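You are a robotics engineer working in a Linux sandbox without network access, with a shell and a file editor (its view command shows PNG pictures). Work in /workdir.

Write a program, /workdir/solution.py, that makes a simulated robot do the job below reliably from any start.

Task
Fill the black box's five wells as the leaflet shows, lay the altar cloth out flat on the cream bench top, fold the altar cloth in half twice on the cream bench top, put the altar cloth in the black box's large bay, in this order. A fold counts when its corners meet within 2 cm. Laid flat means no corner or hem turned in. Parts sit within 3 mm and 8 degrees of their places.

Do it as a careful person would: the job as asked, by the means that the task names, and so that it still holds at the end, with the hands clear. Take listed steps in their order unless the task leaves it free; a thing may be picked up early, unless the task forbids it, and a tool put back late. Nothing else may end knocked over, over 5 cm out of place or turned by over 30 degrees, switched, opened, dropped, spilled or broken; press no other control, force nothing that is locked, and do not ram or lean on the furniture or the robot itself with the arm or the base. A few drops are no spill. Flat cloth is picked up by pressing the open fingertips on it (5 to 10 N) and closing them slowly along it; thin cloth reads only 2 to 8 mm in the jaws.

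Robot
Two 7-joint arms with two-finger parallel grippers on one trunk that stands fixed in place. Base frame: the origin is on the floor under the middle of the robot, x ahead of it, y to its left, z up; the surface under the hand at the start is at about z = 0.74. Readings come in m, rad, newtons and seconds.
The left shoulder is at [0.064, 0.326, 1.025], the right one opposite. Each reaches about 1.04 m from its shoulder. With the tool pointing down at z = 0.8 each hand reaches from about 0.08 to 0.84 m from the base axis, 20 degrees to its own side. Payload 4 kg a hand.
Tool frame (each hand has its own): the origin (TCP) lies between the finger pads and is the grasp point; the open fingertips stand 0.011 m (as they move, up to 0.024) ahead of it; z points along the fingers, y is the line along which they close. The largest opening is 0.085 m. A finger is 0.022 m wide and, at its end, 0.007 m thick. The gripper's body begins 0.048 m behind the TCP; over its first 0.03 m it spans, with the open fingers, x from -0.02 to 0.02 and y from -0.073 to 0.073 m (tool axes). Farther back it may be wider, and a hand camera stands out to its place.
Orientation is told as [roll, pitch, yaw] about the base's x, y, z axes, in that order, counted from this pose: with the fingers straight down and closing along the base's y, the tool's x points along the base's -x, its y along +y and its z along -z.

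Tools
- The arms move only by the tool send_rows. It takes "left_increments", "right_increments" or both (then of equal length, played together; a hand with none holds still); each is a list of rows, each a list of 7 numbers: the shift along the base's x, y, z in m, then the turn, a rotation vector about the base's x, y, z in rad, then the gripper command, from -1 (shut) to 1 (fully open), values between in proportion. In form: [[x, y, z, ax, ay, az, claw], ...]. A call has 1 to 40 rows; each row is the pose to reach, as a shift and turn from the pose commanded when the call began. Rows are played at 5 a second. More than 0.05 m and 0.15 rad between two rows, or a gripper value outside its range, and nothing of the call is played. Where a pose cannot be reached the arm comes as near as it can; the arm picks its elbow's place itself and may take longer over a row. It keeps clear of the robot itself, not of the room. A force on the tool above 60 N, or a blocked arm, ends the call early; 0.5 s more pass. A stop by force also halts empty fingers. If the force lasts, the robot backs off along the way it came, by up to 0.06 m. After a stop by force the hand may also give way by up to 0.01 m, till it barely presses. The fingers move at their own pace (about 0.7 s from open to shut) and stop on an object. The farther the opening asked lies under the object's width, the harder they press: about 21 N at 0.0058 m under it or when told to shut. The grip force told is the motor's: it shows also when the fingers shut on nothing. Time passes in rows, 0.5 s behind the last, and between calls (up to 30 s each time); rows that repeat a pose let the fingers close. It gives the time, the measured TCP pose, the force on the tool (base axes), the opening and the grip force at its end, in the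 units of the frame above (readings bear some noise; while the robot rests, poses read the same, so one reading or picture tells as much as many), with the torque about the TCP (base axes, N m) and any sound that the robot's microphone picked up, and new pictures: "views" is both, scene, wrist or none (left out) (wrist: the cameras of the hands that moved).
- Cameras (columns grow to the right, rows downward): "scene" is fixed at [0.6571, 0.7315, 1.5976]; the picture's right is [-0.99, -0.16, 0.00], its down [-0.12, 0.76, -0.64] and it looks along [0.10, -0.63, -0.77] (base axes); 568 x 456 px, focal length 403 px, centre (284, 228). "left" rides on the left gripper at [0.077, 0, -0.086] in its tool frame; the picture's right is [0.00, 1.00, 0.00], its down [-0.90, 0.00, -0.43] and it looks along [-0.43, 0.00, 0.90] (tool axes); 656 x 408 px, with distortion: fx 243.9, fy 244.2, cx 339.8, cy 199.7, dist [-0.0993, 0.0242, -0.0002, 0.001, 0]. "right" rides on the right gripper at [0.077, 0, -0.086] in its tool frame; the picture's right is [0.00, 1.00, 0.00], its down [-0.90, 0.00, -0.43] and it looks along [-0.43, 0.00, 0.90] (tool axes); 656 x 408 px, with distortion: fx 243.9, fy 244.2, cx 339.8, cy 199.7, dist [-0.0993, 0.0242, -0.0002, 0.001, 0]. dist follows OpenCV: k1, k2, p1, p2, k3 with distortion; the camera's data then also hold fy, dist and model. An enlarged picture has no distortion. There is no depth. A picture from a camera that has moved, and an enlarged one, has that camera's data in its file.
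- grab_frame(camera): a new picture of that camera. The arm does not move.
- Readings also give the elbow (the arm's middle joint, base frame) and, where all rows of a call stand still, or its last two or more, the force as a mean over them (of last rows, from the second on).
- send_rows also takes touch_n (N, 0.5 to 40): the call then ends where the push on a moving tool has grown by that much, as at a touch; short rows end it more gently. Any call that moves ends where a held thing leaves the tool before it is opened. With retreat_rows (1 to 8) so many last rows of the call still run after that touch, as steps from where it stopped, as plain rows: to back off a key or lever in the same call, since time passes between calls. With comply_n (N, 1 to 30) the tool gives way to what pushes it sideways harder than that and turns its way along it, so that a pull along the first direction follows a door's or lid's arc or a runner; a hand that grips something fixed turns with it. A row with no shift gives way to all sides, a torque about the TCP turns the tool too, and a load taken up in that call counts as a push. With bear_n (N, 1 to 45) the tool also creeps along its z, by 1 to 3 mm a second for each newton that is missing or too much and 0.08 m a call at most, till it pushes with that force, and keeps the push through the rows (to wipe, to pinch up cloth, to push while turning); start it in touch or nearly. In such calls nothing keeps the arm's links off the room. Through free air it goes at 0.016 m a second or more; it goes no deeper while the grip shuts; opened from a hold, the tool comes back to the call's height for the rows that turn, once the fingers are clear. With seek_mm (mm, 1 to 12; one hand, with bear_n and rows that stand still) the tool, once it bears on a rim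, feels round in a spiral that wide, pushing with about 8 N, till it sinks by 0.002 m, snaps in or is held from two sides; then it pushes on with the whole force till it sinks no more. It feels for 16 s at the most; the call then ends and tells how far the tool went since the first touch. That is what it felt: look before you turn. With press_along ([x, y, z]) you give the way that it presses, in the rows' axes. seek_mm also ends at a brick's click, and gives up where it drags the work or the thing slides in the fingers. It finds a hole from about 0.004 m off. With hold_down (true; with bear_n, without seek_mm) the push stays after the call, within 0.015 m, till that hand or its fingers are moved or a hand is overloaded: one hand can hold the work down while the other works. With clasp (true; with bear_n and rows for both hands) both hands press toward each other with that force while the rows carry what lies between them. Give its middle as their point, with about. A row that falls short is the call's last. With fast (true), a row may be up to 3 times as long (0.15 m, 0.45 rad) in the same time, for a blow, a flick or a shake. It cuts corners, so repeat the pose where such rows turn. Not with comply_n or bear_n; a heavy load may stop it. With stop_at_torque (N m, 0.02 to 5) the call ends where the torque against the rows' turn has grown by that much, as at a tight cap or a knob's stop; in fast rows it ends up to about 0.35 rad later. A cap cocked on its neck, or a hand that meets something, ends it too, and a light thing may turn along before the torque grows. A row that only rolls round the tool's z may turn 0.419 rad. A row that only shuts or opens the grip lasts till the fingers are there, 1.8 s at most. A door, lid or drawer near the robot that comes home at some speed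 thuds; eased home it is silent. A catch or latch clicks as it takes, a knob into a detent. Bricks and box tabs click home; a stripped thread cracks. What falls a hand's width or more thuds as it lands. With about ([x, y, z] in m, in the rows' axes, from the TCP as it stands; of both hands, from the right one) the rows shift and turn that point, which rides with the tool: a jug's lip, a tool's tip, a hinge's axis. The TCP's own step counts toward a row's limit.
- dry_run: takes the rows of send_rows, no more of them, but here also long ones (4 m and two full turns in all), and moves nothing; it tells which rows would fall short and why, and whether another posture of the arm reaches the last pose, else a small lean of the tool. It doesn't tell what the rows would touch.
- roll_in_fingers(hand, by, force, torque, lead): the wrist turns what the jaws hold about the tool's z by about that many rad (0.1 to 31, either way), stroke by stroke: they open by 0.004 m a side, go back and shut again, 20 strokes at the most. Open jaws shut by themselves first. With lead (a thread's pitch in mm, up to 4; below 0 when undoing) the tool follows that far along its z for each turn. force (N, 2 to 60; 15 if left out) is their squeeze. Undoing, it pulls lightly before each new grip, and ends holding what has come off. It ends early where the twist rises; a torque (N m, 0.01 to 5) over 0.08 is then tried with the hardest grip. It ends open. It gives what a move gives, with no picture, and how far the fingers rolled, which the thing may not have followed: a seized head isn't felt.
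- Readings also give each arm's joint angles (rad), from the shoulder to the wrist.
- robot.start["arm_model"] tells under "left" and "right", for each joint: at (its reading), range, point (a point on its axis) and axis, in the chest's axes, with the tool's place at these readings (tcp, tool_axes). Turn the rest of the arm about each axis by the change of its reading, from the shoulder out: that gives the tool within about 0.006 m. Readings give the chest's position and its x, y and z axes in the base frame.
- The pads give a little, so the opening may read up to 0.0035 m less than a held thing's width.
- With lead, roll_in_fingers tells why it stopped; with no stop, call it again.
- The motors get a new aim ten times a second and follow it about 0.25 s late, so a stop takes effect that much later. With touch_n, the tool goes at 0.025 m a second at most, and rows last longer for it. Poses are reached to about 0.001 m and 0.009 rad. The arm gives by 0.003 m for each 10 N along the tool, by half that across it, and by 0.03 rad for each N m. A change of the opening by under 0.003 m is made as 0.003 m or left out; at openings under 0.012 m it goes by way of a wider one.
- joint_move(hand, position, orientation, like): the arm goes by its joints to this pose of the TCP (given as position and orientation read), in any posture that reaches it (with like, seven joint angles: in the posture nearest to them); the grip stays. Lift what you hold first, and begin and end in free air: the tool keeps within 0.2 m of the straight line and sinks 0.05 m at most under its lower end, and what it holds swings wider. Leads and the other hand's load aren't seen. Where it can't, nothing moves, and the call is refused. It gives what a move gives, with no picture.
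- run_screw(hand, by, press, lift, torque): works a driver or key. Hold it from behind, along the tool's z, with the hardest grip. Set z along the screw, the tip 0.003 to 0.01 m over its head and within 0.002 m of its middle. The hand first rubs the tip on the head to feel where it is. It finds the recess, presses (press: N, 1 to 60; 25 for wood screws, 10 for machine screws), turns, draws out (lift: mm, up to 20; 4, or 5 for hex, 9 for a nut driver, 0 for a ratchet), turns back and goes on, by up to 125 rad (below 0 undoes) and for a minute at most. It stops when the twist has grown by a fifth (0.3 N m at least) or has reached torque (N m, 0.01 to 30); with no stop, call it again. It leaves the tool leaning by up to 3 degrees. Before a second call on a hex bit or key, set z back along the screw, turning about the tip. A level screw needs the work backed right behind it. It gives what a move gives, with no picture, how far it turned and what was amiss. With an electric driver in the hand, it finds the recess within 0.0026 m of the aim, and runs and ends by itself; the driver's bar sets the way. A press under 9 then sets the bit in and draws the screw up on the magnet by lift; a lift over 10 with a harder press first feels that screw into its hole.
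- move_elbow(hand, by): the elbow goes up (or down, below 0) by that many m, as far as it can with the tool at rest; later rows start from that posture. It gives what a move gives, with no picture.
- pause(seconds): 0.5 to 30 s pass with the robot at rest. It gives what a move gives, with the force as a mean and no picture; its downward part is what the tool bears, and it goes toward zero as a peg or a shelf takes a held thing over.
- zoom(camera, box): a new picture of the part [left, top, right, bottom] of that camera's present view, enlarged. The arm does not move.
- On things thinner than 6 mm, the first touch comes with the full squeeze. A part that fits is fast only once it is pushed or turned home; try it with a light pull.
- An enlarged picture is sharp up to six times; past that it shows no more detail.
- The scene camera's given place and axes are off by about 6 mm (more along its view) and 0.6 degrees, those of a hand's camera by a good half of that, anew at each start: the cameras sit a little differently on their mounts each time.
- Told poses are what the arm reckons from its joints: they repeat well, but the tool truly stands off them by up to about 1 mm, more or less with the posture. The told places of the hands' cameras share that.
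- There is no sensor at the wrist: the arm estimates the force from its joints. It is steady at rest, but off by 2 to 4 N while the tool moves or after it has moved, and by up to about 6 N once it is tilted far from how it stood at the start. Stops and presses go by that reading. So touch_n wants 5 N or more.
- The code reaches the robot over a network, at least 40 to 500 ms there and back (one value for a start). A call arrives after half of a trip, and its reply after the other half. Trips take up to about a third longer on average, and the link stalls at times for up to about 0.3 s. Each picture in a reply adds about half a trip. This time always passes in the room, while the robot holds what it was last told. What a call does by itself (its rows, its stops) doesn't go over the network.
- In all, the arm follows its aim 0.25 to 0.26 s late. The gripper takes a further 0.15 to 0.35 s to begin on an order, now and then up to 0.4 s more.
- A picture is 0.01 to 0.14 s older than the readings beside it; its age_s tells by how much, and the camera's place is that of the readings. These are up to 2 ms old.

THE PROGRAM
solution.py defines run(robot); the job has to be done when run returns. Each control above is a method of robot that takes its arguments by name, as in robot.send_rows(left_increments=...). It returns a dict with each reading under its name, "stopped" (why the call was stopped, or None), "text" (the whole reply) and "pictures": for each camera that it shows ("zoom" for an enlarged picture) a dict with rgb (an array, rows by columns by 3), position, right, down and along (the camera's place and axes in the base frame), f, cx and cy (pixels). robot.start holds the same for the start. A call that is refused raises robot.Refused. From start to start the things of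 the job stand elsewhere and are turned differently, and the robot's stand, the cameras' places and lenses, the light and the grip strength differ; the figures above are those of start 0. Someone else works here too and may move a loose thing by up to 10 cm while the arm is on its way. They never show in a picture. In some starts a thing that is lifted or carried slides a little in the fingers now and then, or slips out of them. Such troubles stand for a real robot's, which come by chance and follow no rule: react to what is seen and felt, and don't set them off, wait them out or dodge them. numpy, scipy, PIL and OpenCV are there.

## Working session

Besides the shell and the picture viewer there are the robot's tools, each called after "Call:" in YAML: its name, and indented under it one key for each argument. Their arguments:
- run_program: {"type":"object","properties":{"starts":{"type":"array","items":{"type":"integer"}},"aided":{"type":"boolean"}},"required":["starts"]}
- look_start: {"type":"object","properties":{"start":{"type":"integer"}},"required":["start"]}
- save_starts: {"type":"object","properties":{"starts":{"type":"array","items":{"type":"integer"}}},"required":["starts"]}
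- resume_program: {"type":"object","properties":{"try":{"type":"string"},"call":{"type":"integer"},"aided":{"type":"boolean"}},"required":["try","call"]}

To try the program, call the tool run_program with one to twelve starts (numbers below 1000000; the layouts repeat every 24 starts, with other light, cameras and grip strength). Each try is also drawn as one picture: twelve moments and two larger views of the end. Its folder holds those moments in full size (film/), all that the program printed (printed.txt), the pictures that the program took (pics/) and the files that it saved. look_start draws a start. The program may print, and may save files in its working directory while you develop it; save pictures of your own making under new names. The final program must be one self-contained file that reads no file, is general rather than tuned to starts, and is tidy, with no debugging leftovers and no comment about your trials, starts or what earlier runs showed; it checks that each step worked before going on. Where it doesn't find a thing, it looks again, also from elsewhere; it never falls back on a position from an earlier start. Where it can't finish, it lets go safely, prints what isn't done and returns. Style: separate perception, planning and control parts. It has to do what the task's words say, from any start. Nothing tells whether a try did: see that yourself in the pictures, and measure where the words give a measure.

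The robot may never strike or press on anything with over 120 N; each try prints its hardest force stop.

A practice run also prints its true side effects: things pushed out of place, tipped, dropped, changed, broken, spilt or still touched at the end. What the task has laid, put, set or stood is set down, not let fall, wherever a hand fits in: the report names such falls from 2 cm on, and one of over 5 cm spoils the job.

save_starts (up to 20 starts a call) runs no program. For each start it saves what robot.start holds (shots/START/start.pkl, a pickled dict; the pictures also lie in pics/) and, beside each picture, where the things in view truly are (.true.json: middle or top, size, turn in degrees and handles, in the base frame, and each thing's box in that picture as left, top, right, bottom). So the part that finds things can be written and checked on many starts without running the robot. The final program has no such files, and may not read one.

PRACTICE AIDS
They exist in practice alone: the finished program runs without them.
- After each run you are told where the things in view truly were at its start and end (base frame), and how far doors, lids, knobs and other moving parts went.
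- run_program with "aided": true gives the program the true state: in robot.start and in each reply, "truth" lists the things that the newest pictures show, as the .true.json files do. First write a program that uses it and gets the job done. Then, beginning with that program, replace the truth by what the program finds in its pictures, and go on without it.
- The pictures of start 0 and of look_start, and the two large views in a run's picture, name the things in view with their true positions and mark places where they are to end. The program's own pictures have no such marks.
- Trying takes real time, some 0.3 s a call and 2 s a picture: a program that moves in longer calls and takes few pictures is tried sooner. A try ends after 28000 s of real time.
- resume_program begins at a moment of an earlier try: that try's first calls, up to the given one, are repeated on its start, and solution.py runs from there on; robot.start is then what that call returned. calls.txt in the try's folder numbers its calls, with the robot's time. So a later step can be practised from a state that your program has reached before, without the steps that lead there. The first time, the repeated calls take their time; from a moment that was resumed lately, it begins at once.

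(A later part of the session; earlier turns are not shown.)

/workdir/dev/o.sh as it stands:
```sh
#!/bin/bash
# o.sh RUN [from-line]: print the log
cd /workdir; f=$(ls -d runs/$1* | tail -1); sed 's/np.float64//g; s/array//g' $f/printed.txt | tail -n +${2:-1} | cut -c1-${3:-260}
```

```bash
cd /workdir; dev/o.sh 048 1 300
```

```text
[199.7] survey [0.7207, 0.1449, 0.742] area 0.9776 sure 1.0
[199.7]  open 1.0 top 0.749 (0.566 0.305 0.741) (0.564 -0.010 0.741) (0.874 -0.014 0.741) (0.882 0.297 0.741) 01:315 02:443 03:316 12:310 13:442 23:311
[199.7] flat? True [0.3159, 0.3127, 0.3153, 0.3164] 0.0066 [([0.88, 0.295], -2.42, (0.9)), ([0.567, 0.304], -0.83, (0.96)), ([0.565, -0.01], 0.77, (0.56)), ([0.874, -0.011], 2.35, (0.61))]
[199.7] plan first_fold {'right': ([0.7225, 0.0113], 1.56, (0.35)), 'left': ([0.7258, 0.2738], -1.58, (0.35))} Frame(origin=([ 0.555, -0.03 ,  0.74 ]), yaw=(0.0))
[205.6] lies on 364 [0.002, 0.0028, 0.0059]
[218.4] pinch {'right': [0.0013, 0.001, 0.0032, 0.0023, (9.5)], 'left': [0.0012, -0.0007, 0.0022, 0.0023, (8.3)]}
[219.7] eased [0.0023, 0.0023]
[219.7]  open 0.86 top 0.766 (0.591 0.303 0.741) (0.596 -0.010 0.741) (0.859 -0.015 0.741) (0.862 0.299 0.741) 01:313 02:416 03:271 12:263 13:408 23:314
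[223.3] hang open 0.08 top 0.928 (0.727 0.128 0.772) (0.747 -0.184 0.772) (0.761 -0.186 0.771) (0.749 0.124 0.769) 01:313 02:316 03:23 12:14 13:308 23:310
[227.7] laid open 0.49 top 0.765 (0.684 0.134 0.743) (0.692 -0.183 0.745) (0.692 -0.187 0.748) (0.695 0.127 0.743) 01:317 02:321 03:13 12:5 13:310 23:314
[230.7] released open 0.53 top 0.759 (0.684 0.134 0.743) (0.692 -0.182 0.745) (0.692 -0.187 0.748) (0.695 0.127 0.743) 01:316 02:321 03:13 12:6 13:309 23:314
[234.6] survey [0.6183, -0.0285, 0.7436] area 0.4878 sure 0.6625
[234.6]  open 0.53 top 0.759 (0.684 0.134 0.743) (0.692 -0.182 0.745) (0.692 -0.187 0.748) (0.695 0.127 0.743) 01:316 02:321 03:13 12:6 13:309 23:314
[234.6] neat? [0.3154, 0.1566, 0.3225, 0.1565] 0.0053 [[0.5382, 0.1317], [0.5403, -0.1837], [0.6967, -0.1889], [0.6947, 0.1336]]
[234.6] plan second_fold {'left': ([0.5573, -0.0232], -0.01, (0.5)), 'right': ([0.6757, -0.0244], -0.01, (0.05))} Frame(origin=([5.80000000e-01, 5.55111512e-16, 7.40000000e-01]), yaw=(0.0))
[239.5] lies on 315 [0.001, 0.002, 0.0035]
[252.3] pinch {'left': [0.0059, -0.0065, 0.0023, 0.0031, (24.8)], 'right': [0.0041, 0.0015, 0.0023, 0.0023, (25.4)]}
[253.6] eased [0.002, 0.0023]
[253.6]  open 0.43 top 0.763 (0.686 0.116 0.742) (0.703 -0.159 0.747) (0.702 -0.155 0.747) (0.699 0.081 0.742) 01:276 02:272 03:37 12:4 13:240 23:236
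[259.0] regrip [0.002, 0.002]
[259.0]  open 0.45 top 0.763 (0.673 0.133 0.743) (0.702 -0.160 0.746) (0.701 -0.155 0.746) (0.690 0.102 0.741) 01:294 02:289 03:35 12:5 13:262 23:257
[264.6] hang open 0.16 top 0.911 (0.807 0.055 0.742) (0.702 0.001 0.745) (0.807 -0.067 0.755) (0.824 -0.068 0.763) 01:118 02:123 03:126 12:125 13:141 23:19
[268.3] laid open 0.31 top 0.785 (0.783 0.098 0.741) (0.659 0.012 0.745) (0.716 -0.067 0.741) (0.718 -0.066 0.742) 01:151 02:178 03:176 12:97 13:98 23:2
[271.9] released open 0.33 top 0.785 (0.785 0.098 0.742) (0.659 0.012 0.746) (0.717 -0.067 0.741) (0.719 -0.066 0.742) 01:153 02:178 03:177 12:98 13:98 23:2
[275.6] survey [0.6602, 0.0332, 0.7482] area 0.3099 sure 1.0
[275.6]  open 0.33 top 0.785 (0.785 0.098 0.742) (0.659 0.012 0.746) (0.717 -0.067 0.741) (0.719 -0.066 0.742) 01:153 02:178 03:177 12:98 13:98 23:2
[275.6] neat? [0.2599, 0.1596, 0.1808, 0.0872] 0.0615 [[0.7083, 0.1498], [0.5537, -0.059], [0.7131, -0.0668], [0.7806, 0.1009]]
[275.6] stop division by zero
[275.6] end open 0.33 top 0.785 (0.785 0.098 0.742) (0.659 0.012 0.746) (0.717 -0.067 0.741) (0.719 -0.066 0.742) 01:153 02:178 03:177 12:98 13:98 23:2
[275.6] cpu 2.993 real 498.4751
```

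```bash
cd /workdir; ls runs/048_start3/pics/*.png; cat runs/048_start3/calls.txt | tail -32; cat dev/grid.py
```

```text
runs/048_start3/pics/143_zoom.png
runs/048_start3/pics/145_left.png
runs/048_start3/pics/145_right.png
runs/048_start3/pics/146_scene.png
runs/048_start3/pics/148_right.png
runs/048_start3/pics/149_zoom.png
runs/048_start3/pics/151_right.png
runs/048_start3/pics/159_right.png
runs/048_start3/pics/160_left.png
runs/048_start3/pics/162_right.png
runs/048_start3/pics/163_left.png
runs/048_start3/pics/166_right.png
runs/048_start3/pics/167_zoom.png
runs/048_start3/pics/170_right.png
runs/048_start3/pics/177_left.png
runs/048_start3/pics/178_right.png
runs/048_start3/pics/180_left.png
runs/048_start3/pics/181_right.png
runs/048_start3/pics/184_left.png
runs/048_start3/pics/185_right.png
runs/048_start3/pics/188_right.png
runs/048_start3/pics/189_zoom.png
124 209.9 s send_rows
125 218.4 s send_rows
126 219.7 s send_rows
127 223.3 s send_rows
128 223.5 s grab_frame
129 223.8 s grab_frame
130 227.7 s send_rows
131 227.8 s grab_frame
132 228.1 s grab_frame
133 230.7 s send_rows
134 234.6 s send_rows
135 234.8 s grab_frame
136 235.1 s zoom
137 239.5 s send_rows
138 239.7 s grab_frame
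139 242.3 s send_rows
140 243.9 s send_rows
141 252.3 s send_rows
142 253.6 s send_rows
143 259.0 s send_rows
144 259.2 s grab_frame
145 259.5 s grab_frame
146 264.6 s send_rows
147 264.8 s grab_frame
148 265.1 s grab_frame
149 268.3 s send_rows
150 268.5 s grab_frame
151 268.8 s grab_frame
152 271.9 s send_rows
153 275.6 s send_rows
154 275.8 s grab_frame
155 276.1 s zoom
import sys,cv2,glob,numpy as np,os
# grid.py cols width pattern...   (patterns relative to runs/)
cols=int(sys.argv[1]); W=int(sys.argv[2]); fs=[]
for p in sys.argv[3:]: fs+=sorted(glob.glob('/workdir/runs/'+p+'.png'))
ims=[]
for f in fs:
    im=cv2.imread(f); k=W/im.shape[1]; im=cv2.resize(im,(W,int(im.shape[0]*k)),interpolation=cv2.INTER_AREA if k<1 else cv2.INTER_CUBIC)
    cv2.putText(im,f.split('/')[3].split('start')[-1]+' '+os.path.basename(f)[:-4],(3,14),0,0.45,(0,0,255),1); ims.append(im)
H=max(i.shape[0] for i in ims); out=np.zeros(((len(ims)+cols-1)//cols*H,cols*W,3),np.uint8)
for k,i in enumerate(ims): out[k//cols*H:k//cols*H+i.shape[0],k%cols*W:k%cols*W+W]=i
cv2.imwrite('/workdir/tmp/a.png',out); print(len(fs),out.shape)
```

```bash
cd /workdir; python3 dev/grid.py 2 656 '048_start3/pics/1[67][70]_[rz]*' '048_start3/pics/177*' '048_start3/pics/178*' '048_start3/pics/180*' '048_start3/pics/189*'
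```

```text
6 (1236, 1312, 3)
```

View /workdir/tmp/a.png

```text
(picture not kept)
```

```bash
cd /workdir; for e in 17 18 19 20 21 22; do echo "--- e$e"; cat dev/e$e.py; done; grep -n "def pin" -A14 dev/x0.py; ls runs | tr '\n' ' '
```

```text
--- e17
def run(robot):
    x=X(robot); x.last=robot.pause(seconds=0.5); c=show(x,'start')
    e=unit(c[0]+c[1]-c[2]-c[3]); d=np.array([e[1],-e[0],0]); a=ang(d)
    N=c.mean(0); C=N-d*0.152
    x.go(right=[([0.66,-0.12,0.92],tool(PI),G(0.05))],say=False)
    R=tool(PI+a,0.6,a)
    x.go(left=[([0.5,0.2,0.88],R)],say=False)
    pin(x,'left',C+d*(0.014-tipoff(0.6)),R,0.045); c=show(x,'pinched'); x.pic('left'); x.pic('right')
    p=x.pose('left')[0]
    for h,dx,l in((0.05,0.01,0.4),(0.10,0.035,0.2)):
        x.go(left=[(p+d*dx+[0,0,h],tool(PI+a,l,a))],v=0.015,say=False); c=show(x,'up%.2f'%h); print(gaps(c),x.last['left_opening']); x.pic('left'); x.pic('right')
--- e18
def run(robot):
    x=X(robot); x.last=robot.pause(seconds=0.5); c=show(x,'start')
    p,R=x.pose('left'); d=np.array([1.,0,0]); e=np.array([0,1.,0]); a=0
    x.go(right=[([0.62,-0.2,0.90],tool(PI+0.6,0.7,1.3),1)],say=False)
    for h,l in((0.15,0.1),(0.21,0.0)):
        x.go(left=[([0.60,p[1],0.77+h],tool(PI+a,l,a))],v=0.015,say=False); c=show(x,'up%.2f'%h); print(gaps(c),x.last['left_opening']); x.pic('left'); x.pic('right')
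    m=x.pose('left')[0]; t=m+e*0.2; t[2]=0.775
    P=laypath(m,t,16); R=x.pose('left')[1]
    x.go(left=[(q,rot(d*(-0.7*(i+1)/len(P)))@rot([0,0,0.75*(i+1)/len(P)*0])@R,None,1) for i,q in enumerate(P)],say=False); c=show(x,'down'); print(gaps(c)); x.pic('left'); x.pic('right')
    x.go(left=[(None,None,G(0.03),1),(None,None,None,2),(t+[0,0.03,0.12],)],say=False); c=show(x,'released'); print(gaps(c))
    x.go(left=[(t+[0.03,-0.06,0.12],tool(PI),1)],say=False,views='wrist')
--- e19
def run(robot):
    x=X(robot); x.last=robot.pause(seconds=0.5); c=show(x,'start')
    p,R=x.pose('left'); d=np.array([1.,0,0]); e=np.array([0,1.,0]); a=0
    x.go(right=[([0.62,-0.2,0.90],tool(PI+0.6,0.7,1.3),1)],say=False)
    R=tool(PI,L,0)
    x.go(left=[([0.58,p[1],0.77+H],R)],v=0.015,say=False); c=show(x,'up'); print(gaps(c),x.last['left_opening']); x.pic('right')
    m=x.pose('left')[0]; t=m+e*D; t[2]=0.775
    for f in(0.25,0.5,0.75,1):
        q=m+(t-m)*f; q[2]=m[2]+(t[2]-m[2])*f**PW
        x.go(left=[(q,rot(d*(-RO*min(1,2*f)))@R)],v=0.02,say=False); c=show(x,'f%.2f'%f); print(gaps(c))
        if f in(0.5,1): x.pic('right')
    x.go(left=[(None,None,G(0.03),1),(None,None,None,2),(t+[0,0.03,0.12],)],say=False); c=show(x,'released'); print(gaps(c))
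    x.go(left=[(t+[0.06,-0.06,0.09],tool(PI),1)],say=False,views='wrist')
L=0.65;H=0.19;D=0.30;PW=1.2;RO=0.6
--- e20
def run(robot):
    x=X(robot); x.last=robot.pause(seconds=0.5); c=show(x,'start')
    e=unit(c[0]+c[1]-c[2]-c[3]); d=np.array([e[1],-e[0],0]); a=ang(d)
    N=c.mean(0); C=N-d*0.152
    R=tool(PI+a,0.7,a)
    x.go(right=[([0.52,0.05,0.86],R,G(0.045))],left=[([0.70,0.25,0.92],tool(PI),G(0.06))],say=False)
    pin(x,'right',C+d*(0.014-tipoff(0.7)),R,0.045); c=show(x,'pinched')
    p=x.pose('right')[0]
    x.go(right=[(p+d*0.02+[0,0,H],tool(PI+a,0.45,a))],v=0.015,say=False); c=show(x,'up'); print(gaps(c),x.last['right_opening'])
    g,n=ridge_end(x,'right'); print('ridge',g,n); x.pic('left')
    r=(n-g)/np.linalg.norm(n-g); sl=np.arcsin(-r[2]); q=n-r*0.022; lb=0.15
    RB=tool(PI+ang(r),-lb,ang(r)); zb=RB[:,2]
    x.go(left=[(q-zb*0.06,RB),(q+zb*DEEP,)],say=False,v=0.03); x.pic('left')
    x.go(left=[(None,None,-1,4),(None,None,None,1)]); c=show(x,'B'); print(gaps(c)); x.pic('left')
    pa,pb=x.pose('right')[0],x.pose('left')[0]; span=np.linalg.norm(pa-pb); print('span',span,'slope',sl)
    m=(pa+pb)/2; m[2]=0.945; m[0]+=0.01; m[1]-=0.03
    RA=tool(PI+a,0.6,a); RB=tool(PI+a,0,a)
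    x.go(right=[(m-d*span/2,RA,None,8)],left=[(m+d*span/2,RB,None,8)],say=False,views='wrist'); c=show(x,'hang'); print(gaps(c))
    t=m+e*0.22; t[2]=0.775
    P=[m+(t-m)*f for f in np.linspace(0,1,15)[1:]]
    x.go(right=[(q-d*span/2,None,None,1) for q in P],left=[(q+d*span/2,None,None,1) for q in P],say=False,views='wrist'); c=show(x,'down'); print(gaps(c))
    x.go(**{h:[(None,None,G(0.03),1),(None,None,None,2),(x.pose(h)[0]+[0,0.01,0.08],)] for h in('left','right')},say=False); c=show(x,'released'); print(gaps(c))
    x.go(left=[(t+[0.03,-0.06,0.11],tool(PI),1)],right=[([0.45,0,0.9],)],say=False); x.pic('left')
H=0.085;DEEP=0.008
--- e21
def run(robot):
    x=X(robot); x.last=robot.pause(seconds=0.5); c=show(x,'start')
    e=unit(c[0]+c[1]-c[2]-c[3]); d=np.array([e[1],-e[0],0]); a=ang(d)
    N=c.mean(0); C=N-d*0.152
    R=tool(PI+a,0.5,a); RB=tool(PI+a,-0.1,a)
    x.go(right=[([0.45,-0.05,0.86],R,G(0.045))],left=[([0.67,0.15,0.86],RB,G(0.045))],say=False)
    pin(x,'left',N-d*0.015+d*0.009*-1,RB,0.045,f=F); c=show(x,'B pinched'); x.pic('left'); x.pic('right')
    pb=x.pose('left')[0]
    C=pb-d*0.128
    pin(x,'right',C+d*(0.018-tipoff(0.5)),R,0.045,f=F); c=show(x,'A pinched'); x.pic('left'); x.pic('right')
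    pa,pb=x.pose('right')[0],x.pose('left')[0]; span=np.linalg.norm(pa-pb); print('span',span)
    m=(pa+pb)/2; m[2]=0.935
    x.go(right=[(m-d*span/2,None,None,8)],left=[(m+d*span/2,None,None,8)],say=False,views='wrist'); c=show(x,'hang'); print(gaps(c))
    t=m+e*0.22; t[2]=0.775
    P=[m+(t-m)*f for f in np.linspace(0,1,15)[1:]]
    x.go(right=[(q-d*span/2,None,None,1) for q in P],left=[(q+d*span/2,None,None,1) for q in P],say=False); c=show(x,'down'); print(gaps(c))
    x.go(**{h:[(None,None,G(0.03),1),(None,None,None,2),(x.pose(h)[0]+[0,0.01,0.08],)] for h in('left','right')},say=False); c=show(x,'released'); print(gaps(c))
    x.go(left=[(t+[0.03,-0.06,0.11],tool(PI),1)],right=[([0.45,0,0.9],)],say=False); x.pic('left')
F=25
--- e22
def run(robot):
    x=X(robot); x.last=robot.pause(seconds=0.5); c=show(x,'start')
    e=unit(c[0]+c[1]-c[2]-c[3]); d=np.array([e[1],-e[0],0]); a=ang(d)
    M=c.mean(0)-d*0.076
    R=tool(PI+a)
    x.go(right=[([0.5,-0.22,0.88],tool(PI+0.9,0.8,1.2),1)],left=[([0.62,0.1,0.86],R,G(0.045))],say=False)
    pin(x,"left",M,R,0.075,f=F,n=7); c=show(x,'pinched'); x.pic('left')
    if x.last['left_opening']<0.004: return
    m=x.pose('left')[0]; m[2]=0.93
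    x.go(left=[(m,)],v=0.025,say=False); c=show(x,'hang'); print(gaps(c)); x.pic('left'); x.pic('right')
    R=tool(PI/2)
    x.go(left=[([0.46,0.1,0.93],R),([0.46,0.1,0.80],)],say=False); c=show(x,'front'); print(gaps(c))
    x.go(left=[([0.55,0.1,0.795],),([0.70,0.1,0.775],)],v=0.02,say=False); c=show(x,'down'); print(gaps(c)); x.pic('left')
    x.go(left=[(None,None,G(0.03),1),(None,None,None,2),([0.71,0.1,0.86],)],say=False); c=show(x,'released'); print(gaps(c))
    x.go(left=[([0.63,0.1,0.87],tool(PI),1)],say=False); x.pic('left')
F=22
56:def pinch(x,h,p,R,w=0.03,f=7,n=8):
57-    x.go(**{h:[([p[0],p[1],0.80],R,G(w)),([p[0],p[1],0.775],)]},say=False)
58-    x.go(**{h:[([p[0],p[1],0.745],None,None,6)]},touch_n=5)
59-    x.go(**{h:[(None,None,None,1),(None,None,-1,n),(None,None,None,2)]},bear_n=f)
60-def corners(x):
61-    for t in x.last.get('truth',[]):
62-        if t['name']=='altar cloth': return np.array(t['own_corners']),t['lies_open']
63-    return None,None
64:def pinch(x,h,p,R,w=0.03,f=7,n=2,say=False):
65-    x.go(**{h:[([p[0],p[1],0.80],R,G(w)),([p[0],p[1],0.774],)]},say=False)
66-    x.go(**{h:[([p[0],p[1],0.755],None,None,3)]},touch_n=5,say=False); z=x.last[h+'_position'][2]; t=x.last['time_s']
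67-    x.go(**{h:[(None,None,None,1),(None,None,-1,n),(None,None,None,1)]},bear_n=f,say=False)
68-    print('pinch',h,'w',w,'touch z',z,'then',x.last[h+'_position'],'op',x.last[h+'_opening'],x.last[h+'_finger_force'],'dt %.1f'%(x.last['time_s']-t))
69-def show(x,tag=''):
70-    c,o=corners(x)
71-    print(tag,'open',o,' '.join('(%.3f %.3f %.3f)'%tuple(p) for p in c),'sides',np.round([np.linalg.norm(c[i]-c[(i+1)%4]) for i in range(4)],3)); return c
72-def put(x,h,p,w=0.04,R=None):
73-    x.go(**{h:[([p[0],p[1],0.769],R)]},say=False,v=0.025)
74-    x.go(**{h:[(None,None,G(w),1),(None,None,None,1),([p[0],p[1],0.83],)]},say=False)
75-def dirv(a): return np.array([np.cos(a),np.sin(a),0])
76-def ang(v): return np.arctan2(v[1],v[0])
77-def arc(p,q,H,n=10,z0=0.768,z1=0.775):
78-    out=[]
--
83:def pinch2(x,P,R,w=0.04,f=7,n=2):
84-    x.go(**{h:[([P[h][0],P[h][1],0.82],R[h],G(w)),([P[h][0],P[h][1],0.774],)] for h in P},say=False)
85-    for h in P:
86-        x.go(**{h:[([P[h][0],P[h][1],0.755],None,None,3)]},touch_n=5,say=False); z=x.last[h+'_position'][2]; t=x.last['time_s']
87-        x.go(**{h:[(None,None,None,1),(None,None,-1,n),(None,None,None,1)]},bear_n=f,say=False)
88-        print('pinch',h,'w',w,'touch z',z,'then',x.last[h+'_position'],'op',x.last[h+'_opening'],x.last[h+'_finger_force'],'dt %.1f'%(x.last['time_s']-t))
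89-        x.go(**{h:[(x.pose(h)[0]+[0,0,0.008],)]},say=False)
90-def grab(x,h,i,R,w=0.04,f=7,n=3,k=0.035,tries=3,toward=None):
91-    for _ in range(tries):
92-        c,_o=corners(x); ctr=c.mean(0) if toward is None else toward
93-        p=c[i]+(ctr-c[i])/np.linalg.norm(ctr-c[i])*k
94-        x.go(**{h:[([p[0],p[1],0.80],R,G(w)),([p[0],p[1],0.774],)]},say=False)
95-        x.go(**{h:[([p[0],p[1],0.755],None,None,3)]},touch_n=5,say=False); z=x.last[h+'_position'][2]; t=x.last['time_s']
96-        x.go(**{h:[(None,None,None,1),(None,None,-1,n),(None,None,None,1)]},bear_n=f,say=False)
97-        print('pinch',h,'w',w,'touch z',z,'then',x.last[h+'_position'],'op',x.last[h+'_opening'],x.last[h+'_finger_force'],'dt %.1f'%(x.last['time_s']-t))
--
119:def pin(x,h,p,R,w=0.04,f=9,n=4,up=0.008):
120-    x.go(**{h:[([p[0],p[1],0.79],R,G(w)),([p[0],p[1],0.773],)]},say=False)
121-    x.go(**{h:[([p[0],p[1],0.755],None,None,3)]},touch_n=6,say=False)
122-    x.go(**{h:[(None,None,None,4),(None,None,-1,n),(None,None,None,1)]},bear_n=f,say=False)
123-    x.go(**{h:[(x.pose(h)[0]+[0,0,up],None,None,2),(None,None,None,2)]},say=False)
124-    print('pin',h,x.last[h+'_opening'],x.last[h+'_finger_force'])
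125-    return x.last[h+'_opening']>0.0006
126:def pinc(x,h,idx,d,e,R,w=0.04,o=-0.004,side=0.02,**k):
127-    for _ in range(3):
128-        c,_o=corners(x); q=idx(c) if callable(idx) else c[idx]
129-        if pin(x,h,q+d*(o+w/2)+e*side,R,w,**k): return True
130-        x.go(**{h:[(x.pose(h)[0]+[0,0,0.015],None,G(w))]},say=False)
131-def pull(x,h,i,t,k=0.03,hi=0.80):
132-    for _ in range(3):
133-        c,_o=corners(x); ctr=c.mean(0); b=unit(ctr-c[i]); a=ang(b); p=c[i]+b*k
134-        head=a if np.cos(a)>0 else a+PI
135-        head=(head+PI)%(2*PI)-PI
136-        if p[0]>0.76: head=np.clip(head,-0.6,0.6)
137-        R=tool(PI+head,0.5 if p[0]>0.76 or t[0]>0.76 else 0.25,head)
138-        if pin(x,h,p,R,0.045): break
139-        x.go(**{h:[(x.pose(h)[0]+[0,0,0.015],None,G(0.045))]},say=False)
140-    c,_o=corners(x); q=x.pose(h)[0]; t=q+(np.array(t)-c[i])*[1,1,0]
003_start13 004_start9 005_start9 006_start9 007_start9 008_start9 009_start9 010_start9 011_start9 012_start9 013_start9 014_start12 014_start18 014_start19 014_start9 015_start9 016_start9 017_start9 018_start9 019_start9 020_start9 021_start9 022_start9 023_start9 024_start9 025_start9 026_start9 027_start9 028_start9 029_start9 030_start9 031_start9 032_start9 033_start9 034_start9 035_start9 036_start0 036_start1 036_start16 036_start2 037_start3 037_start4 037_start5 038_start4 039_start9 040_start10 040_start3 040_start6 040_start7 040_start8 041_start4 042_start3 043_start3 044_start3 045_start3 046_start3 047_start3 048_start3 
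```

```bash
cd /workdir; for e in 10 11 12 13 14 15 16; do echo "--- e$e"; cat dev/e$e.py | cut -c1-220; done; for r in 017 018 019 020 021 022; do echo "== $r"; dev/o.sh $r 1 200 | tail -8; done
```

```text
--- e10
def pin(x,h,p,R,w,f,n):
    x.go(**{h:[([p[0],p[1],0.80],R,G(w)),([p[0],p[1],0.771],)]},say=False)
    x.go(**{h:[(None,None,None,2)]},bear_n=f,say=False); z=x.last[h+'_position'][2]; t=x.last['time_s']; F=x.last[h+'_contact_force'][2]
    x.go(**{h:[(None,None,None,1),(None,None,-1,n),(None,None,None,1)]},bear_n=f,say=False)
    dt=x.last['time_s']-t; op=x.last[h+'_opening']; ff=x.last[h+'_finger_force']
    x.go(**{h:[(x.pose(h)[0]+[0,0,0.02],None,None,2),(None,None,None,1)]},say=False)
    return dict(z=z,F=F,dt=round(dt,1),op0=op,ff0=ff,op=x.last[h+'_opening'],ff=x.last[h+'_finger_force'])
def run(robot):
    import json
    x=X(robot); h='left'; rng=np.random.default_rng(int(1e4*abs(sum(robot.start['left_position']))))
    x.go(left=[(None,tool(1.5)),(None,tool(PI))],w=0.14,say=False)
    c,_=corners(x); ctr0=np.array([0.69,c.mean(0)[1],0]); off=c[2]-[0.648,0.178,0.741]
    def pull(i,a,t):
        for k in range(3):
            c,_=corners(x); p=c[i]+dirv(a)*0.035
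            R=tool(PI+a if np.cos(a)>-0.3 else a,0.2,a if np.cos(a)>-0.3 else a+PI)
            r=pin(x,h,p,R,0.045,9,3)
            if r['op']>0.001: break
        t=np.array(t)+off
        x.go(left=[([(t[0]+p[0])/2,(t[1]+p[1])/2,0.82],),([t[0],t[1],0.785],)],v=0.025,say=False); put(x,h,t); return corners(x)[1]
    o=[pull(2,0.75,[0.62,0.05,0]),pull(0,-1.2,[0.76,0.47,0])]
    c,_=corners(x); a=ang(c[3]-c[1]); o.append(pull(1,a,(c[0]+c[2])/2-dirv(a)*0.18-off))
    log=open('log.jsonl','w'); print(o)
    for k in range(26):
        c,op=corners(x); ctr=c.mean(0)
        i=k%4 if k%8<4 else (k*3)%4
        # edges at this corner
        u,v=unit(c[(i+1)%4]-c[i]),unit(c[(i-1)%4]-c[i])
        d,e=(u,v) if abs(u[1])>abs(v[1]) else (v,u)
        e=unit(e-d*(e@d)); a=ang(e if e[0]>0 else -e)
        w=rng.choice([0.035,0.045,0.055]); o=rng.choice([-0.010,-0.004,0.002,0.008]); side=rng.choice([0.012,0.02,0.028]); f=rng.choice([6,9,13]); n=rng.choice([1,3,6])
        lean=rng.choice([0.35,0.6]) if c[i][0]>0.74 else rng.choice([0,0,0.3,0.6])
        if c[i][0]>0.83: lean=0.6
        p=c[i]+d*(o+w/2)+e*side
        r=pin(x,h,p,tool(PI+a,lean,a),float(w),float(f),int(n))
        c1,_=corners(x); q=c1[i]-x.pose(h)[0]
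        r.update(i=i,w=float(w),o=float(o),side=float(side),f=float(f),n=int(n),lean=float(lean),out=bool(e[0]<0),open=op,cz=float(c[i][2]),cd=round(q@d,4),ce=round(q@e,4),cz1=round(q[2],4),moved=round(float(np.linalg.no
        log.write(json.dumps(r)+'\n'); log.flush()
        b=unit(c[i]-ctr); t=ctr0+b*0.221
        t=x.pose(h)[0]+(t-c1[i])*[1,1,0] if r['op']>0.001 else x.pose(h)[0]
        if (t-p)@b<0: t=t-b*((t-p)@b)
        x.go(left=[([t[0],t[1],0.78],),([t[0],t[1],0.770],),(None,None,G(w),1),([t[0],t[1],0.80],)],say=False)
--- e11
def run(robot):
    x=X(robot); x.pic('left'); c=show(x,'start')
    T={2:[0.52,0.0,0],3:[0.83,0.0,0],0:[0.83,0.31,0],1:[0.52,0.31,0]}
    x.go(left=[([0.65,0.25,0.85],tool(PI,0.3,0))],say=False)
    for i in (2,3,0,1,2): pull(x,'left',i,T[i])
    x.go(left=[([0.72,0.28,0.88],tool(PI,0.5,0))],right=[([0.70,-0.05,0.88],tool(PI,0.6,0))],views='wrist')
--- e12
import os
DIN=0.011; O=-0.002; W=0.04; ENDLEAN=1.35; BACK=0.008; ZE=0.764
def tipoff(l): return 0.022*np.sin(l)-0.011*np.cos(l)
def run(robot):
    print(os.getcwd(), os.path.exists('/workdir/dev'))
    x=X(robot); x.last=robot.pause(seconds=0.5); c=show(x,'start')
    d=unit(c[1]+c[2]-c[0]-c[3]); e=np.array([d[1],-d[0],0]); a=ang(-d)   # e points left
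    RL=tool(PI+a,0.45,a); RR=tool(PI+a,0.65,a)
    pinc(x,'left',0,-e,d,RL,W,O,DIN+tipoff(0.45))
    pinc(x,'right',3,e,d,RR,W,O,DIN+tipoff(0.65)); c=show(x)
    print(rel(x,'left',0,d,e),rel(x,'right',3,d,e))
    pl,pr=x.pose('left')[0],x.pose('right')[0]; span=np.linalg.norm((pl-pr)[:2]); print('span',span)
    e2=unit(c[1]-c[2]); m=(c[1]+c[2])/2-d*BACK
    A=arc(pr,m-e2*span/2,0.10,12,0.772,ZE); B=arc(pl,m+e2*span/2,0.10,12,0.772,ZE)
    Rs=lambda l0,i: tool(PI+a,l0+(ENDLEAN-l0)*(i+1)/12,a)
    x.go(right=[(p,Rs(0.65,i),None,1) for i,p in enumerate(A)],left=[(p,Rs(0.45,i),None,1) for i,p in enumerate(B)],views='wrist'); c=show(x,'down')
    print(rel(x,'left',0,d,e),rel(x,'right',3,d,e))
    x.go(**{h:[(None,None,G(0.05),1),(None,None,None,2)] for h in('left','right')},say=False,views='wrist'); show(x,'opened')
    print(rel(x,'left',0,d,e),rel(x,'right',3,d,e))
    x.go(**{h:[(x.pose(h)[0]+[0,0,0.06]+d*0.03,)] for h in('left','right')},say=False); c=show(x,'released')
    print('miss',[np.round([(c[i]-c[j])@d,(c[i]-c[j])@e],3) for i,j in((0,1),(3,2))])
    x.go(right=[([0.45,-0.15,0.95],tool(PI+0.9,0.6,0.9),1)],left=[([0.55,0.16,0.87],tool(PI,0.4,0),1)],say=False); x.pic('left')
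--- e13
def tipoff(l): return 0.022*np.sin(l)-0.011*np.cos(l)
def run(robot):
    x=X(robot); x.last=robot.pause(seconds=0.5); c=show(x,'start')
    d=unit(c[0]+c[3]-c[1]-c[2]); e=np.array([-d[1],d[0],0]); a=ang(d)   # e points left
    hl,hr=a-PI/4,a+PI/4
    RL=tool(PI+hl,LEAN,hl); RR=tool(PI+hr,LEAN,hr)
    x.go(left=[([0.52,0.3,0.86],RL)],right=[([0.55,0.0,0.86],RR)],say=False)
    pinc(x,'left',1,dirv(hl),0*d,RL,W,K-tipoff(LEAN)-W/2,0)
    pinc(x,'right',2,dirv(hr),0*d,RR,W,K-tipoff(LEAN)-W/2,0); c=show(x)
    print(rel(x,'left',1,d,e),rel(x,'right',2,d,e))
    pl,pr=x.pose('left')[0],x.pose('right')[0]; span=np.linalg.norm((pl-pr)[:2]); print('span',span)
    RL=rot([0,0,-YAW])@RL; RR=rot([0,0,YAW])@RR
    m=(pl+pr)/2+d*0.02; m[2]=0.765+0.16; span=SPAN
    x.go(left=[(m+e*span/2,RL)],right=[(m-e*span/2,RR)],v=0.02,views='wrist'); c=show(x,'up')
    print(rel(x,'left',1,d,e),rel(x,'right',2,d,e))
    e2=unit(c[0]-c[3]); t=(c[0]+c[3])/2-d*BACK; t[2]=ZE
    P=[m+(t-m)*np.array([np.sin(s),np.sin(s),1-np.cos(s)]) for s in np.linspace(0,PI/2,11)[1:]]
    x.go(left=[(p+e2*span/2,None,None,1) for p in P],right=[(p-e2*span/2,None,None,1) for p in P],views='wrist'); c=show(x,'down')
    print(rel(x,'left',1,d,e),rel(x,'right',2,d,e))
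    x.go(**{h:[(None,None,G(0.045),1),(None,None,None,2)] for h in('left','right')},say=False,views='wrist'); show(x,'opened')
    print(rel(x,'left',1,d,e),rel(x,'right',2,d,e))
    x.go(**{h:[(x.pose(h)[0]+[0,0,0.06],)] for h in('left','right')},say=False); c=show(x,'released')
    print('miss',[np.round([(c[i]-c[j])@d,(c[i]-c[j])@e],3) for i,j in((1,0),(2,3))])
    x.go(right=[([0.45,-0.15,0.95],tool(PI+0.9,0.6,0.9),1)],left=[([0.55,0.16,0.87],tool(PI,0.4,0),1)],say=False); x.pic('left')
--- e14
def run(robot):
    x=X(robot); x.last=robot.pause(seconds=0.5); c=show(x,'start')
    d=unit(c[0]+c[3]-c[1]-c[2]); e=np.array([-d[1],d[0],0]); a=ang(d)   # e points left
    RL=tool(a+PI/2,LEAN,a-PI/2); RR=tool(a-PI/2,LEAN,a+PI/2)
    x.go(left=[([0.62,0.32,0.86],RL)],right=[([0.66,0.0,0.86],RR)],say=False)
    for h,R,ij,s in (('left',RL,(0,1),-1),('right',RR,(2,3),1)):
        for _ in range(3):
            c,_o=corners(x); m=(c[ij[0]]+c[ij[1]])/2
            if pin(x,h,m+s*e*(K-tipoff(LEAN)),R,W): break
            x.go(**{h:[(x.pose(h)[0]+[0,0,0.015],None,G(W))]},say=False)
        c=show(x); print(rel(x,h,ij[0],d,e),rel(x,h,ij[1],d,e))
    pl,pr=x.pose('left')[0],x.pose('right')[0]; span=np.linalg.norm((pl-pr)[:2]); print('span',span)
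    m=(pl+pr)/2; m[2]=0.765+0.18
    x.go(left=[(m+e*span/2,RL)],right=[(m-e*span/2,RR)],v=0.02,views='both'); c=show(x,'up')
    print(rel(x,'left',0,d,e),rel(x,'left',1,d,e));print(rel(x,'right',3,d,e),rel(x,'right',2,d,e))
    m=m+d*0.08
    x.go(left=[(m+e*span/2,RL)],right=[(m-e*span/2,RR)],v=0.02,say=False)
    t=m-d*0.19; t[2]=ZE
    P=[m+(t-m)*np.array([1-np.cos(s),1-np.cos(s),np.sin(s)])*0.5+(t-m)*0.5*s/(PI/2) for s in np.linspace(0,PI/2,14)[1:]]
    x.go(left=[(p+e*span/2,None,None,1) for p in P],right=[(p-e*span/2,None,None,1) for p in P],views='both'); c=show(x,'down')
    x.go(**{h:[(None,None,G(0.03),1),(None,None,None,2)] for h in('left','right')},say=False); show(x,'opened')
    x.go(**{h:[(x.pose(h)[0]+[0,0,0.06],)] for h in('left','right')},say=False); c=show(x,'released')
    print('miss',[np.round([(c[i]-c[j])@d,(c[i]-c[j])@e],3) for i,j in((1,0),(2,3))])
    x.go(right=[([0.5,-0.15,0.95],None,1)],left=[([0.6,0.25,0.92],tool(PI/2),1)],say=False); x.pic('left')
W=0.04;K=0.025;LEAN=0.35;ZE=0.772
--- e15
def run(robot):
    x=X(robot); x.last=robot.pause(seconds=0.5); c=show(x,'start'); x.say(['left','right'])
    pl,pr=x.pose('left')[0],x.pose('right')[0]; span=np.linalg.norm((pl-pr)[:2]); e=unit(pl-pr); d=np.array([e[1],-e[0],0]); m=(pl+pr)/2
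    m=m+d*0.08
    x.go(left=[(m+e*span/2,)],right=[(m-e*span/2,)],v=0.02); print(x.last['text'][:600])
    m=(x.pose('left')[0]+x.pose('right')[0])/2
    t=m-d*0.19; t[2]=ZE
    P=[m+(t-m)*np.array([1-np.cos(s),1-np.cos(s),np.sin(s)])*0.5+(t-m)*0.5*s/(PI/2) for s in np.linspace(0,PI/2,14)[1:]]
    x.go(left=[(p+e*span/2,None,None,1) for p in P],right=[(p-e*span/2,None,None,1) for p in P],views='both'); c=show(x,'down')
    x.go(**{h:[(None,None,G(0.03),1),(None,None,None,2)] for h in('left','right')},say=False); show(x,'opened')
    x.go(**{h:[(x.pose(h)[0]+[0,0,0.06],)] for h in('left','right')},say=False); c=show(x,'released')
    print('miss',[np.round([(c[i]-c[j])@d,(c[i]-c[j])@e],3) for i,j in((1,0),(2,3))])
    x.go(right=[([0.5,-0.15,0.95],None,1)],left=[([0.6,0.25,0.92],tool(PI/2),1)],say=False); x.pic('left')
W=0.04;K=0.025;LEAN=0.35;ZE=0.772
--- e16
def run(robot):
    x=X(robot); x.last=robot.pause(seconds=0.5); c=show(x,'start')
    d=unit(c[0]+c[3]-c[1]-c[2]); e=np.array([-d[1],d[0],0]); a=ang(d)   # e points left
    RL=tool(a+PI/2,LEAN,a-PI/2); RR=tool(a-PI/2,LEAN,a+PI/2)
    x.go(left=[([0.62,0.32,0.86],RL)],right=[([0.66,0.0,0.86],RR)],say=False)
    for h,R,ij,s in (('left',RL,(0,1),-1),('right',RR,(3,2),1)):
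        for _ in range(3):
            c,_o=corners(x); m=c[ij[0]]+unit(c[ij[1]]-c[ij[0]])*0.157
            if pin(x,h,m+s*e*(K-tipoff(LEAN)),R,W): break
            x.go(**{h:[(x.pose(h)[0]+[0,0,0.015],None,G(W))]},say=False)
        c=show(x); print(rel(x,h,ij[0],d,e),rel(x,h,ij[1],d,e))
    pl,pr=x.pose('left')[0],x.pose('right')[0]; span=np.linalg.norm((pl-pr)[:2]); print('span',span)
    m=(pl+pr)/2; m[2]=0.765+0.17
    x.go(left=[(m+e*span/2,RL)],right=[(m-e*span/2,RR)],v=0.02,views='wrist',say=False); c=show(x,'up')
    print(rel(x,'left',0,d,e),rel(x,'left',1,d,e));print(rel(x,'right',3,d,e),rel(x,'right',2,d,e))
    d=np.array([1.,0,0]); e=np.array([0,1.,0]); RL=tool(PI/2,LEAN,-PI/2); RR=tool(-PI/2,LEAN,PI/2)
    m=np.array([0.735,0.06,0.935])
    x.go(left=[(m+e*span/2,RL,None,8)],right=[(m-e*span/2,RR,None,8)],say=False)
    t=m-d*0.18; t[2]=ZE
    P=laypath(m,t)
    x.go(left=[(p+e*span/2,None,None,1) for p in P],right=[(p-e*span/2,None,None,1) for p in P],views='wrist',say=False); c=show(x,'down')
    x.go(**{h:[(None,None,G(0.03),1),(None,None,None,2)] for h in('left','right')},say=False); show(x,'opened')
    x.go(**{h:[(x.pose(h)[0]+[0,0,0.06],)] for h in('left','right')},say=False); c=show(x,'released'); print(gaps(c))
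    x.go(left=[([0.5,0.35,0.95],None,1)],right=[([0.62,0.0,0.90],tool(PI),G(0.04))],say=False); x.pic('right')
    c,_o=corners(x); e=unit(c[0]+c[1]-c[2]-c[3]); d=np.array([e[1],-e[0],0]); a=ang(d)
    m=c.mean(0)-d*0.075; R=tool(PI+a,LEAN,a)
    pin(x,'right',m-d*tipoff(LEAN),R,W); c=show(x,'pinched'); x.pic('right')
    m=x.pose('right')[0]; m[2]=0.94
    x.go(right=[(m,tool(PI+a))],v=0.02,views='both',say=False); c=show(x,'up'); print(gaps(c))
    t=m-e*0.18; t[2]=ZE
    x.go(right=[(p,None,None,1) for p in laypath(m,t)],views='wrist',say=False); c=show(x,'down')
    x.go(right=[(None,None,G(0.03),1),(None,None,None,2),(t+[0,0,0.12],)],say=False); c=show(x,'released'); print(gaps(c))
    x.go(right=[(t+e*0.08+[0,0,0.12],None,1)],say=False,views='both')
W=0.04;K=0.025;LEAN=0.35;ZE=0.772
== 017
left corner-tcp d -0.008 e 0.000 z -0.026 right corner-tcp d -0.001 e -0.018 z -0.041
span 0.26043557744670753
#21 t=222.5 stop: None | l p[0.5107, 0.2771, 0.7752] o[0.002, 0.9, -2.958] F[-0.6, 0.9, 0.8] op0.0020 ff37 | r p[0.5568, 0.0195, 0.775] o[0.007, 0.899, -2.956] F[-3.5, -0.8, 0.6] op0.0400 ff0
down open 0.56 (0.528 0.281 0.755) (0.488 0.300 0.740) (0.563 -0.006 0.744) (0.768 0.212 0.741) sides [0.047 0.315 0.299 0.25 ]
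left corner-tcp d -0.018 e 0.001 z -0.020 right corner-tcp d -0.242 e 0.152 z -0.034
opened open 0.57 (0.484 0.291 0.736) (0.488 0.300 0.740) (0.563 -0.006 0.744) (0.768 0.212 0.741) sides [0.011 0.315 0.299 0.295]
released open 0.57 (0.484 0.291 0.735) (0.488 0.300 0.740) (0.563 -0.006 0.744) (0.768 0.212 0.741) sides [0.011 0.315 0.299 0.295]
miss [([ 0.006, -0.008]), ([-0.24 ,  0.178])]
== 018
span 0.24858159626167017
#9 t=208.6 stop: None | l p[0.509, 0.2689, 0.7641] o[0.038, 1.348, -2.93] F[2.6, -4.5, -0.1] op0.0032 ff11 | r p[0.5598, 0.0224, 0.767] o[-0.018, 1.358, -2.973] F[-4.5, 6.0, 9.9] op0.0024 ff12
down open 0.43 (0.537 0.274 0.758) (0.473 0.286 0.729) (0.555 -0.012 0.741) (0.580 0.026 0.751) sides [0.071 0.309 0.047 0.252]
left corner-tcp d -0.028 e 0.000 z -0.006 right corner-tcp d -0.021 e -0.000 z -0.016
opened open 0.44 (0.544 0.290 0.754) (0.477 0.286 0.725) (0.557 -0.011 0.741) (0.589 0.002 0.746) sides [0.073 0.308 0.035 0.292]
left corner-tcp d -0.038 e 0.017 z -0.010 right corner-tcp d -0.025 e -0.028 z -0.023
released open 0.44 (0.544 0.290 0.753) (0.477 0.286 0.725) (0.556 -0.011 0.741) (0.589 0.002 0.745) sides [0.073 0.308 0.036 0.292]
miss [([-0.067, -0.008]), ([-0.035,  0.007])]
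== 019
    s.last=s.r.send_rows(**{h+'_increments':[[float(x) for x in r] for r in a[h]] for h in a},**kw); s.n+=1
           ~~~~~~~~~~~~~^^^^^^^^^^^^^^^^^^^^^^^^^^^^^^^^^^^^^^^^^^^^^^^^^^^^^^^^^^^^^^^^^^^^^^^^^^^
           ~~~~~~~~~~~~^^
Refused: row 1 steps farther than a row can; nothing moved
== 020
  File "<frozen runpy>", line 203, in _run_module_as_main
  File "<frozen runpy>", line 88, in _run_code
  File "solution.py", line 148, in run
    if pin(x,h,m+s*e*(K-tipoff(LEAN)),R,W): break
                        ^^^^^^
NameError: name 'tipoff' is not defined
== 021
    s.last=s.r.send_rows(**{h+'_increments':[[float(x) for x in r] for r in a[h]] for h in a},**kw); s.n+=1
           ~~~~~~~~~~~~~^^^^^^^^^^^^^^^^^^^^^^^^^^^^^^^^^^^^^^^^^^^^^^^^^^^^^^^^^^^^^^^^^^^^^^^^^^^
           ~~~~~~~~~~~~^^
Refused: row 1 steps farther than a row can; nothing moved
== 022
right_finger_force: 15.6
right_joint angles: [0.41, 1.288, -0.885, 0.019, 0.541, 1.735, 1.25]
right_elbow:
#2 t=206.8 stop: None | l p[0.4662, 0.26, 0.7723] o[0.0, 0.347, 1.747] F[1.3, -0.8, -0.5] op0.0015 ff37 | r p[0.5098, 0.0238, 0.7728] o[0.011, 0.345, -1.391] F[-1.7, 0.5, 1.5] op0.0024 ff16
down open 0.46 (0.566 0.331 0.750) (0.568 0.306 0.755) (0.650 0.018 0.741) (0.651 0.030 0.742) sides [0.026 0.3   0.012 0.313]
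opened open 0.48 (0.569 0.329 0.748) (0.568 0.311 0.755) (0.651 0.018 0.741) (0.654 0.031 0.742) sides [0.019 0.305 0.013 0.31 ]
released open 0.49 (0.570 0.330 0.749) (0.568 0.312 0.755) (0.651 0.018 0.741) (0.654 0.031 0.742) sides [0.019 0.306 0.013 0.311]
miss [([-0.005, -0.017]), ([-0.005, -0.012])]
```

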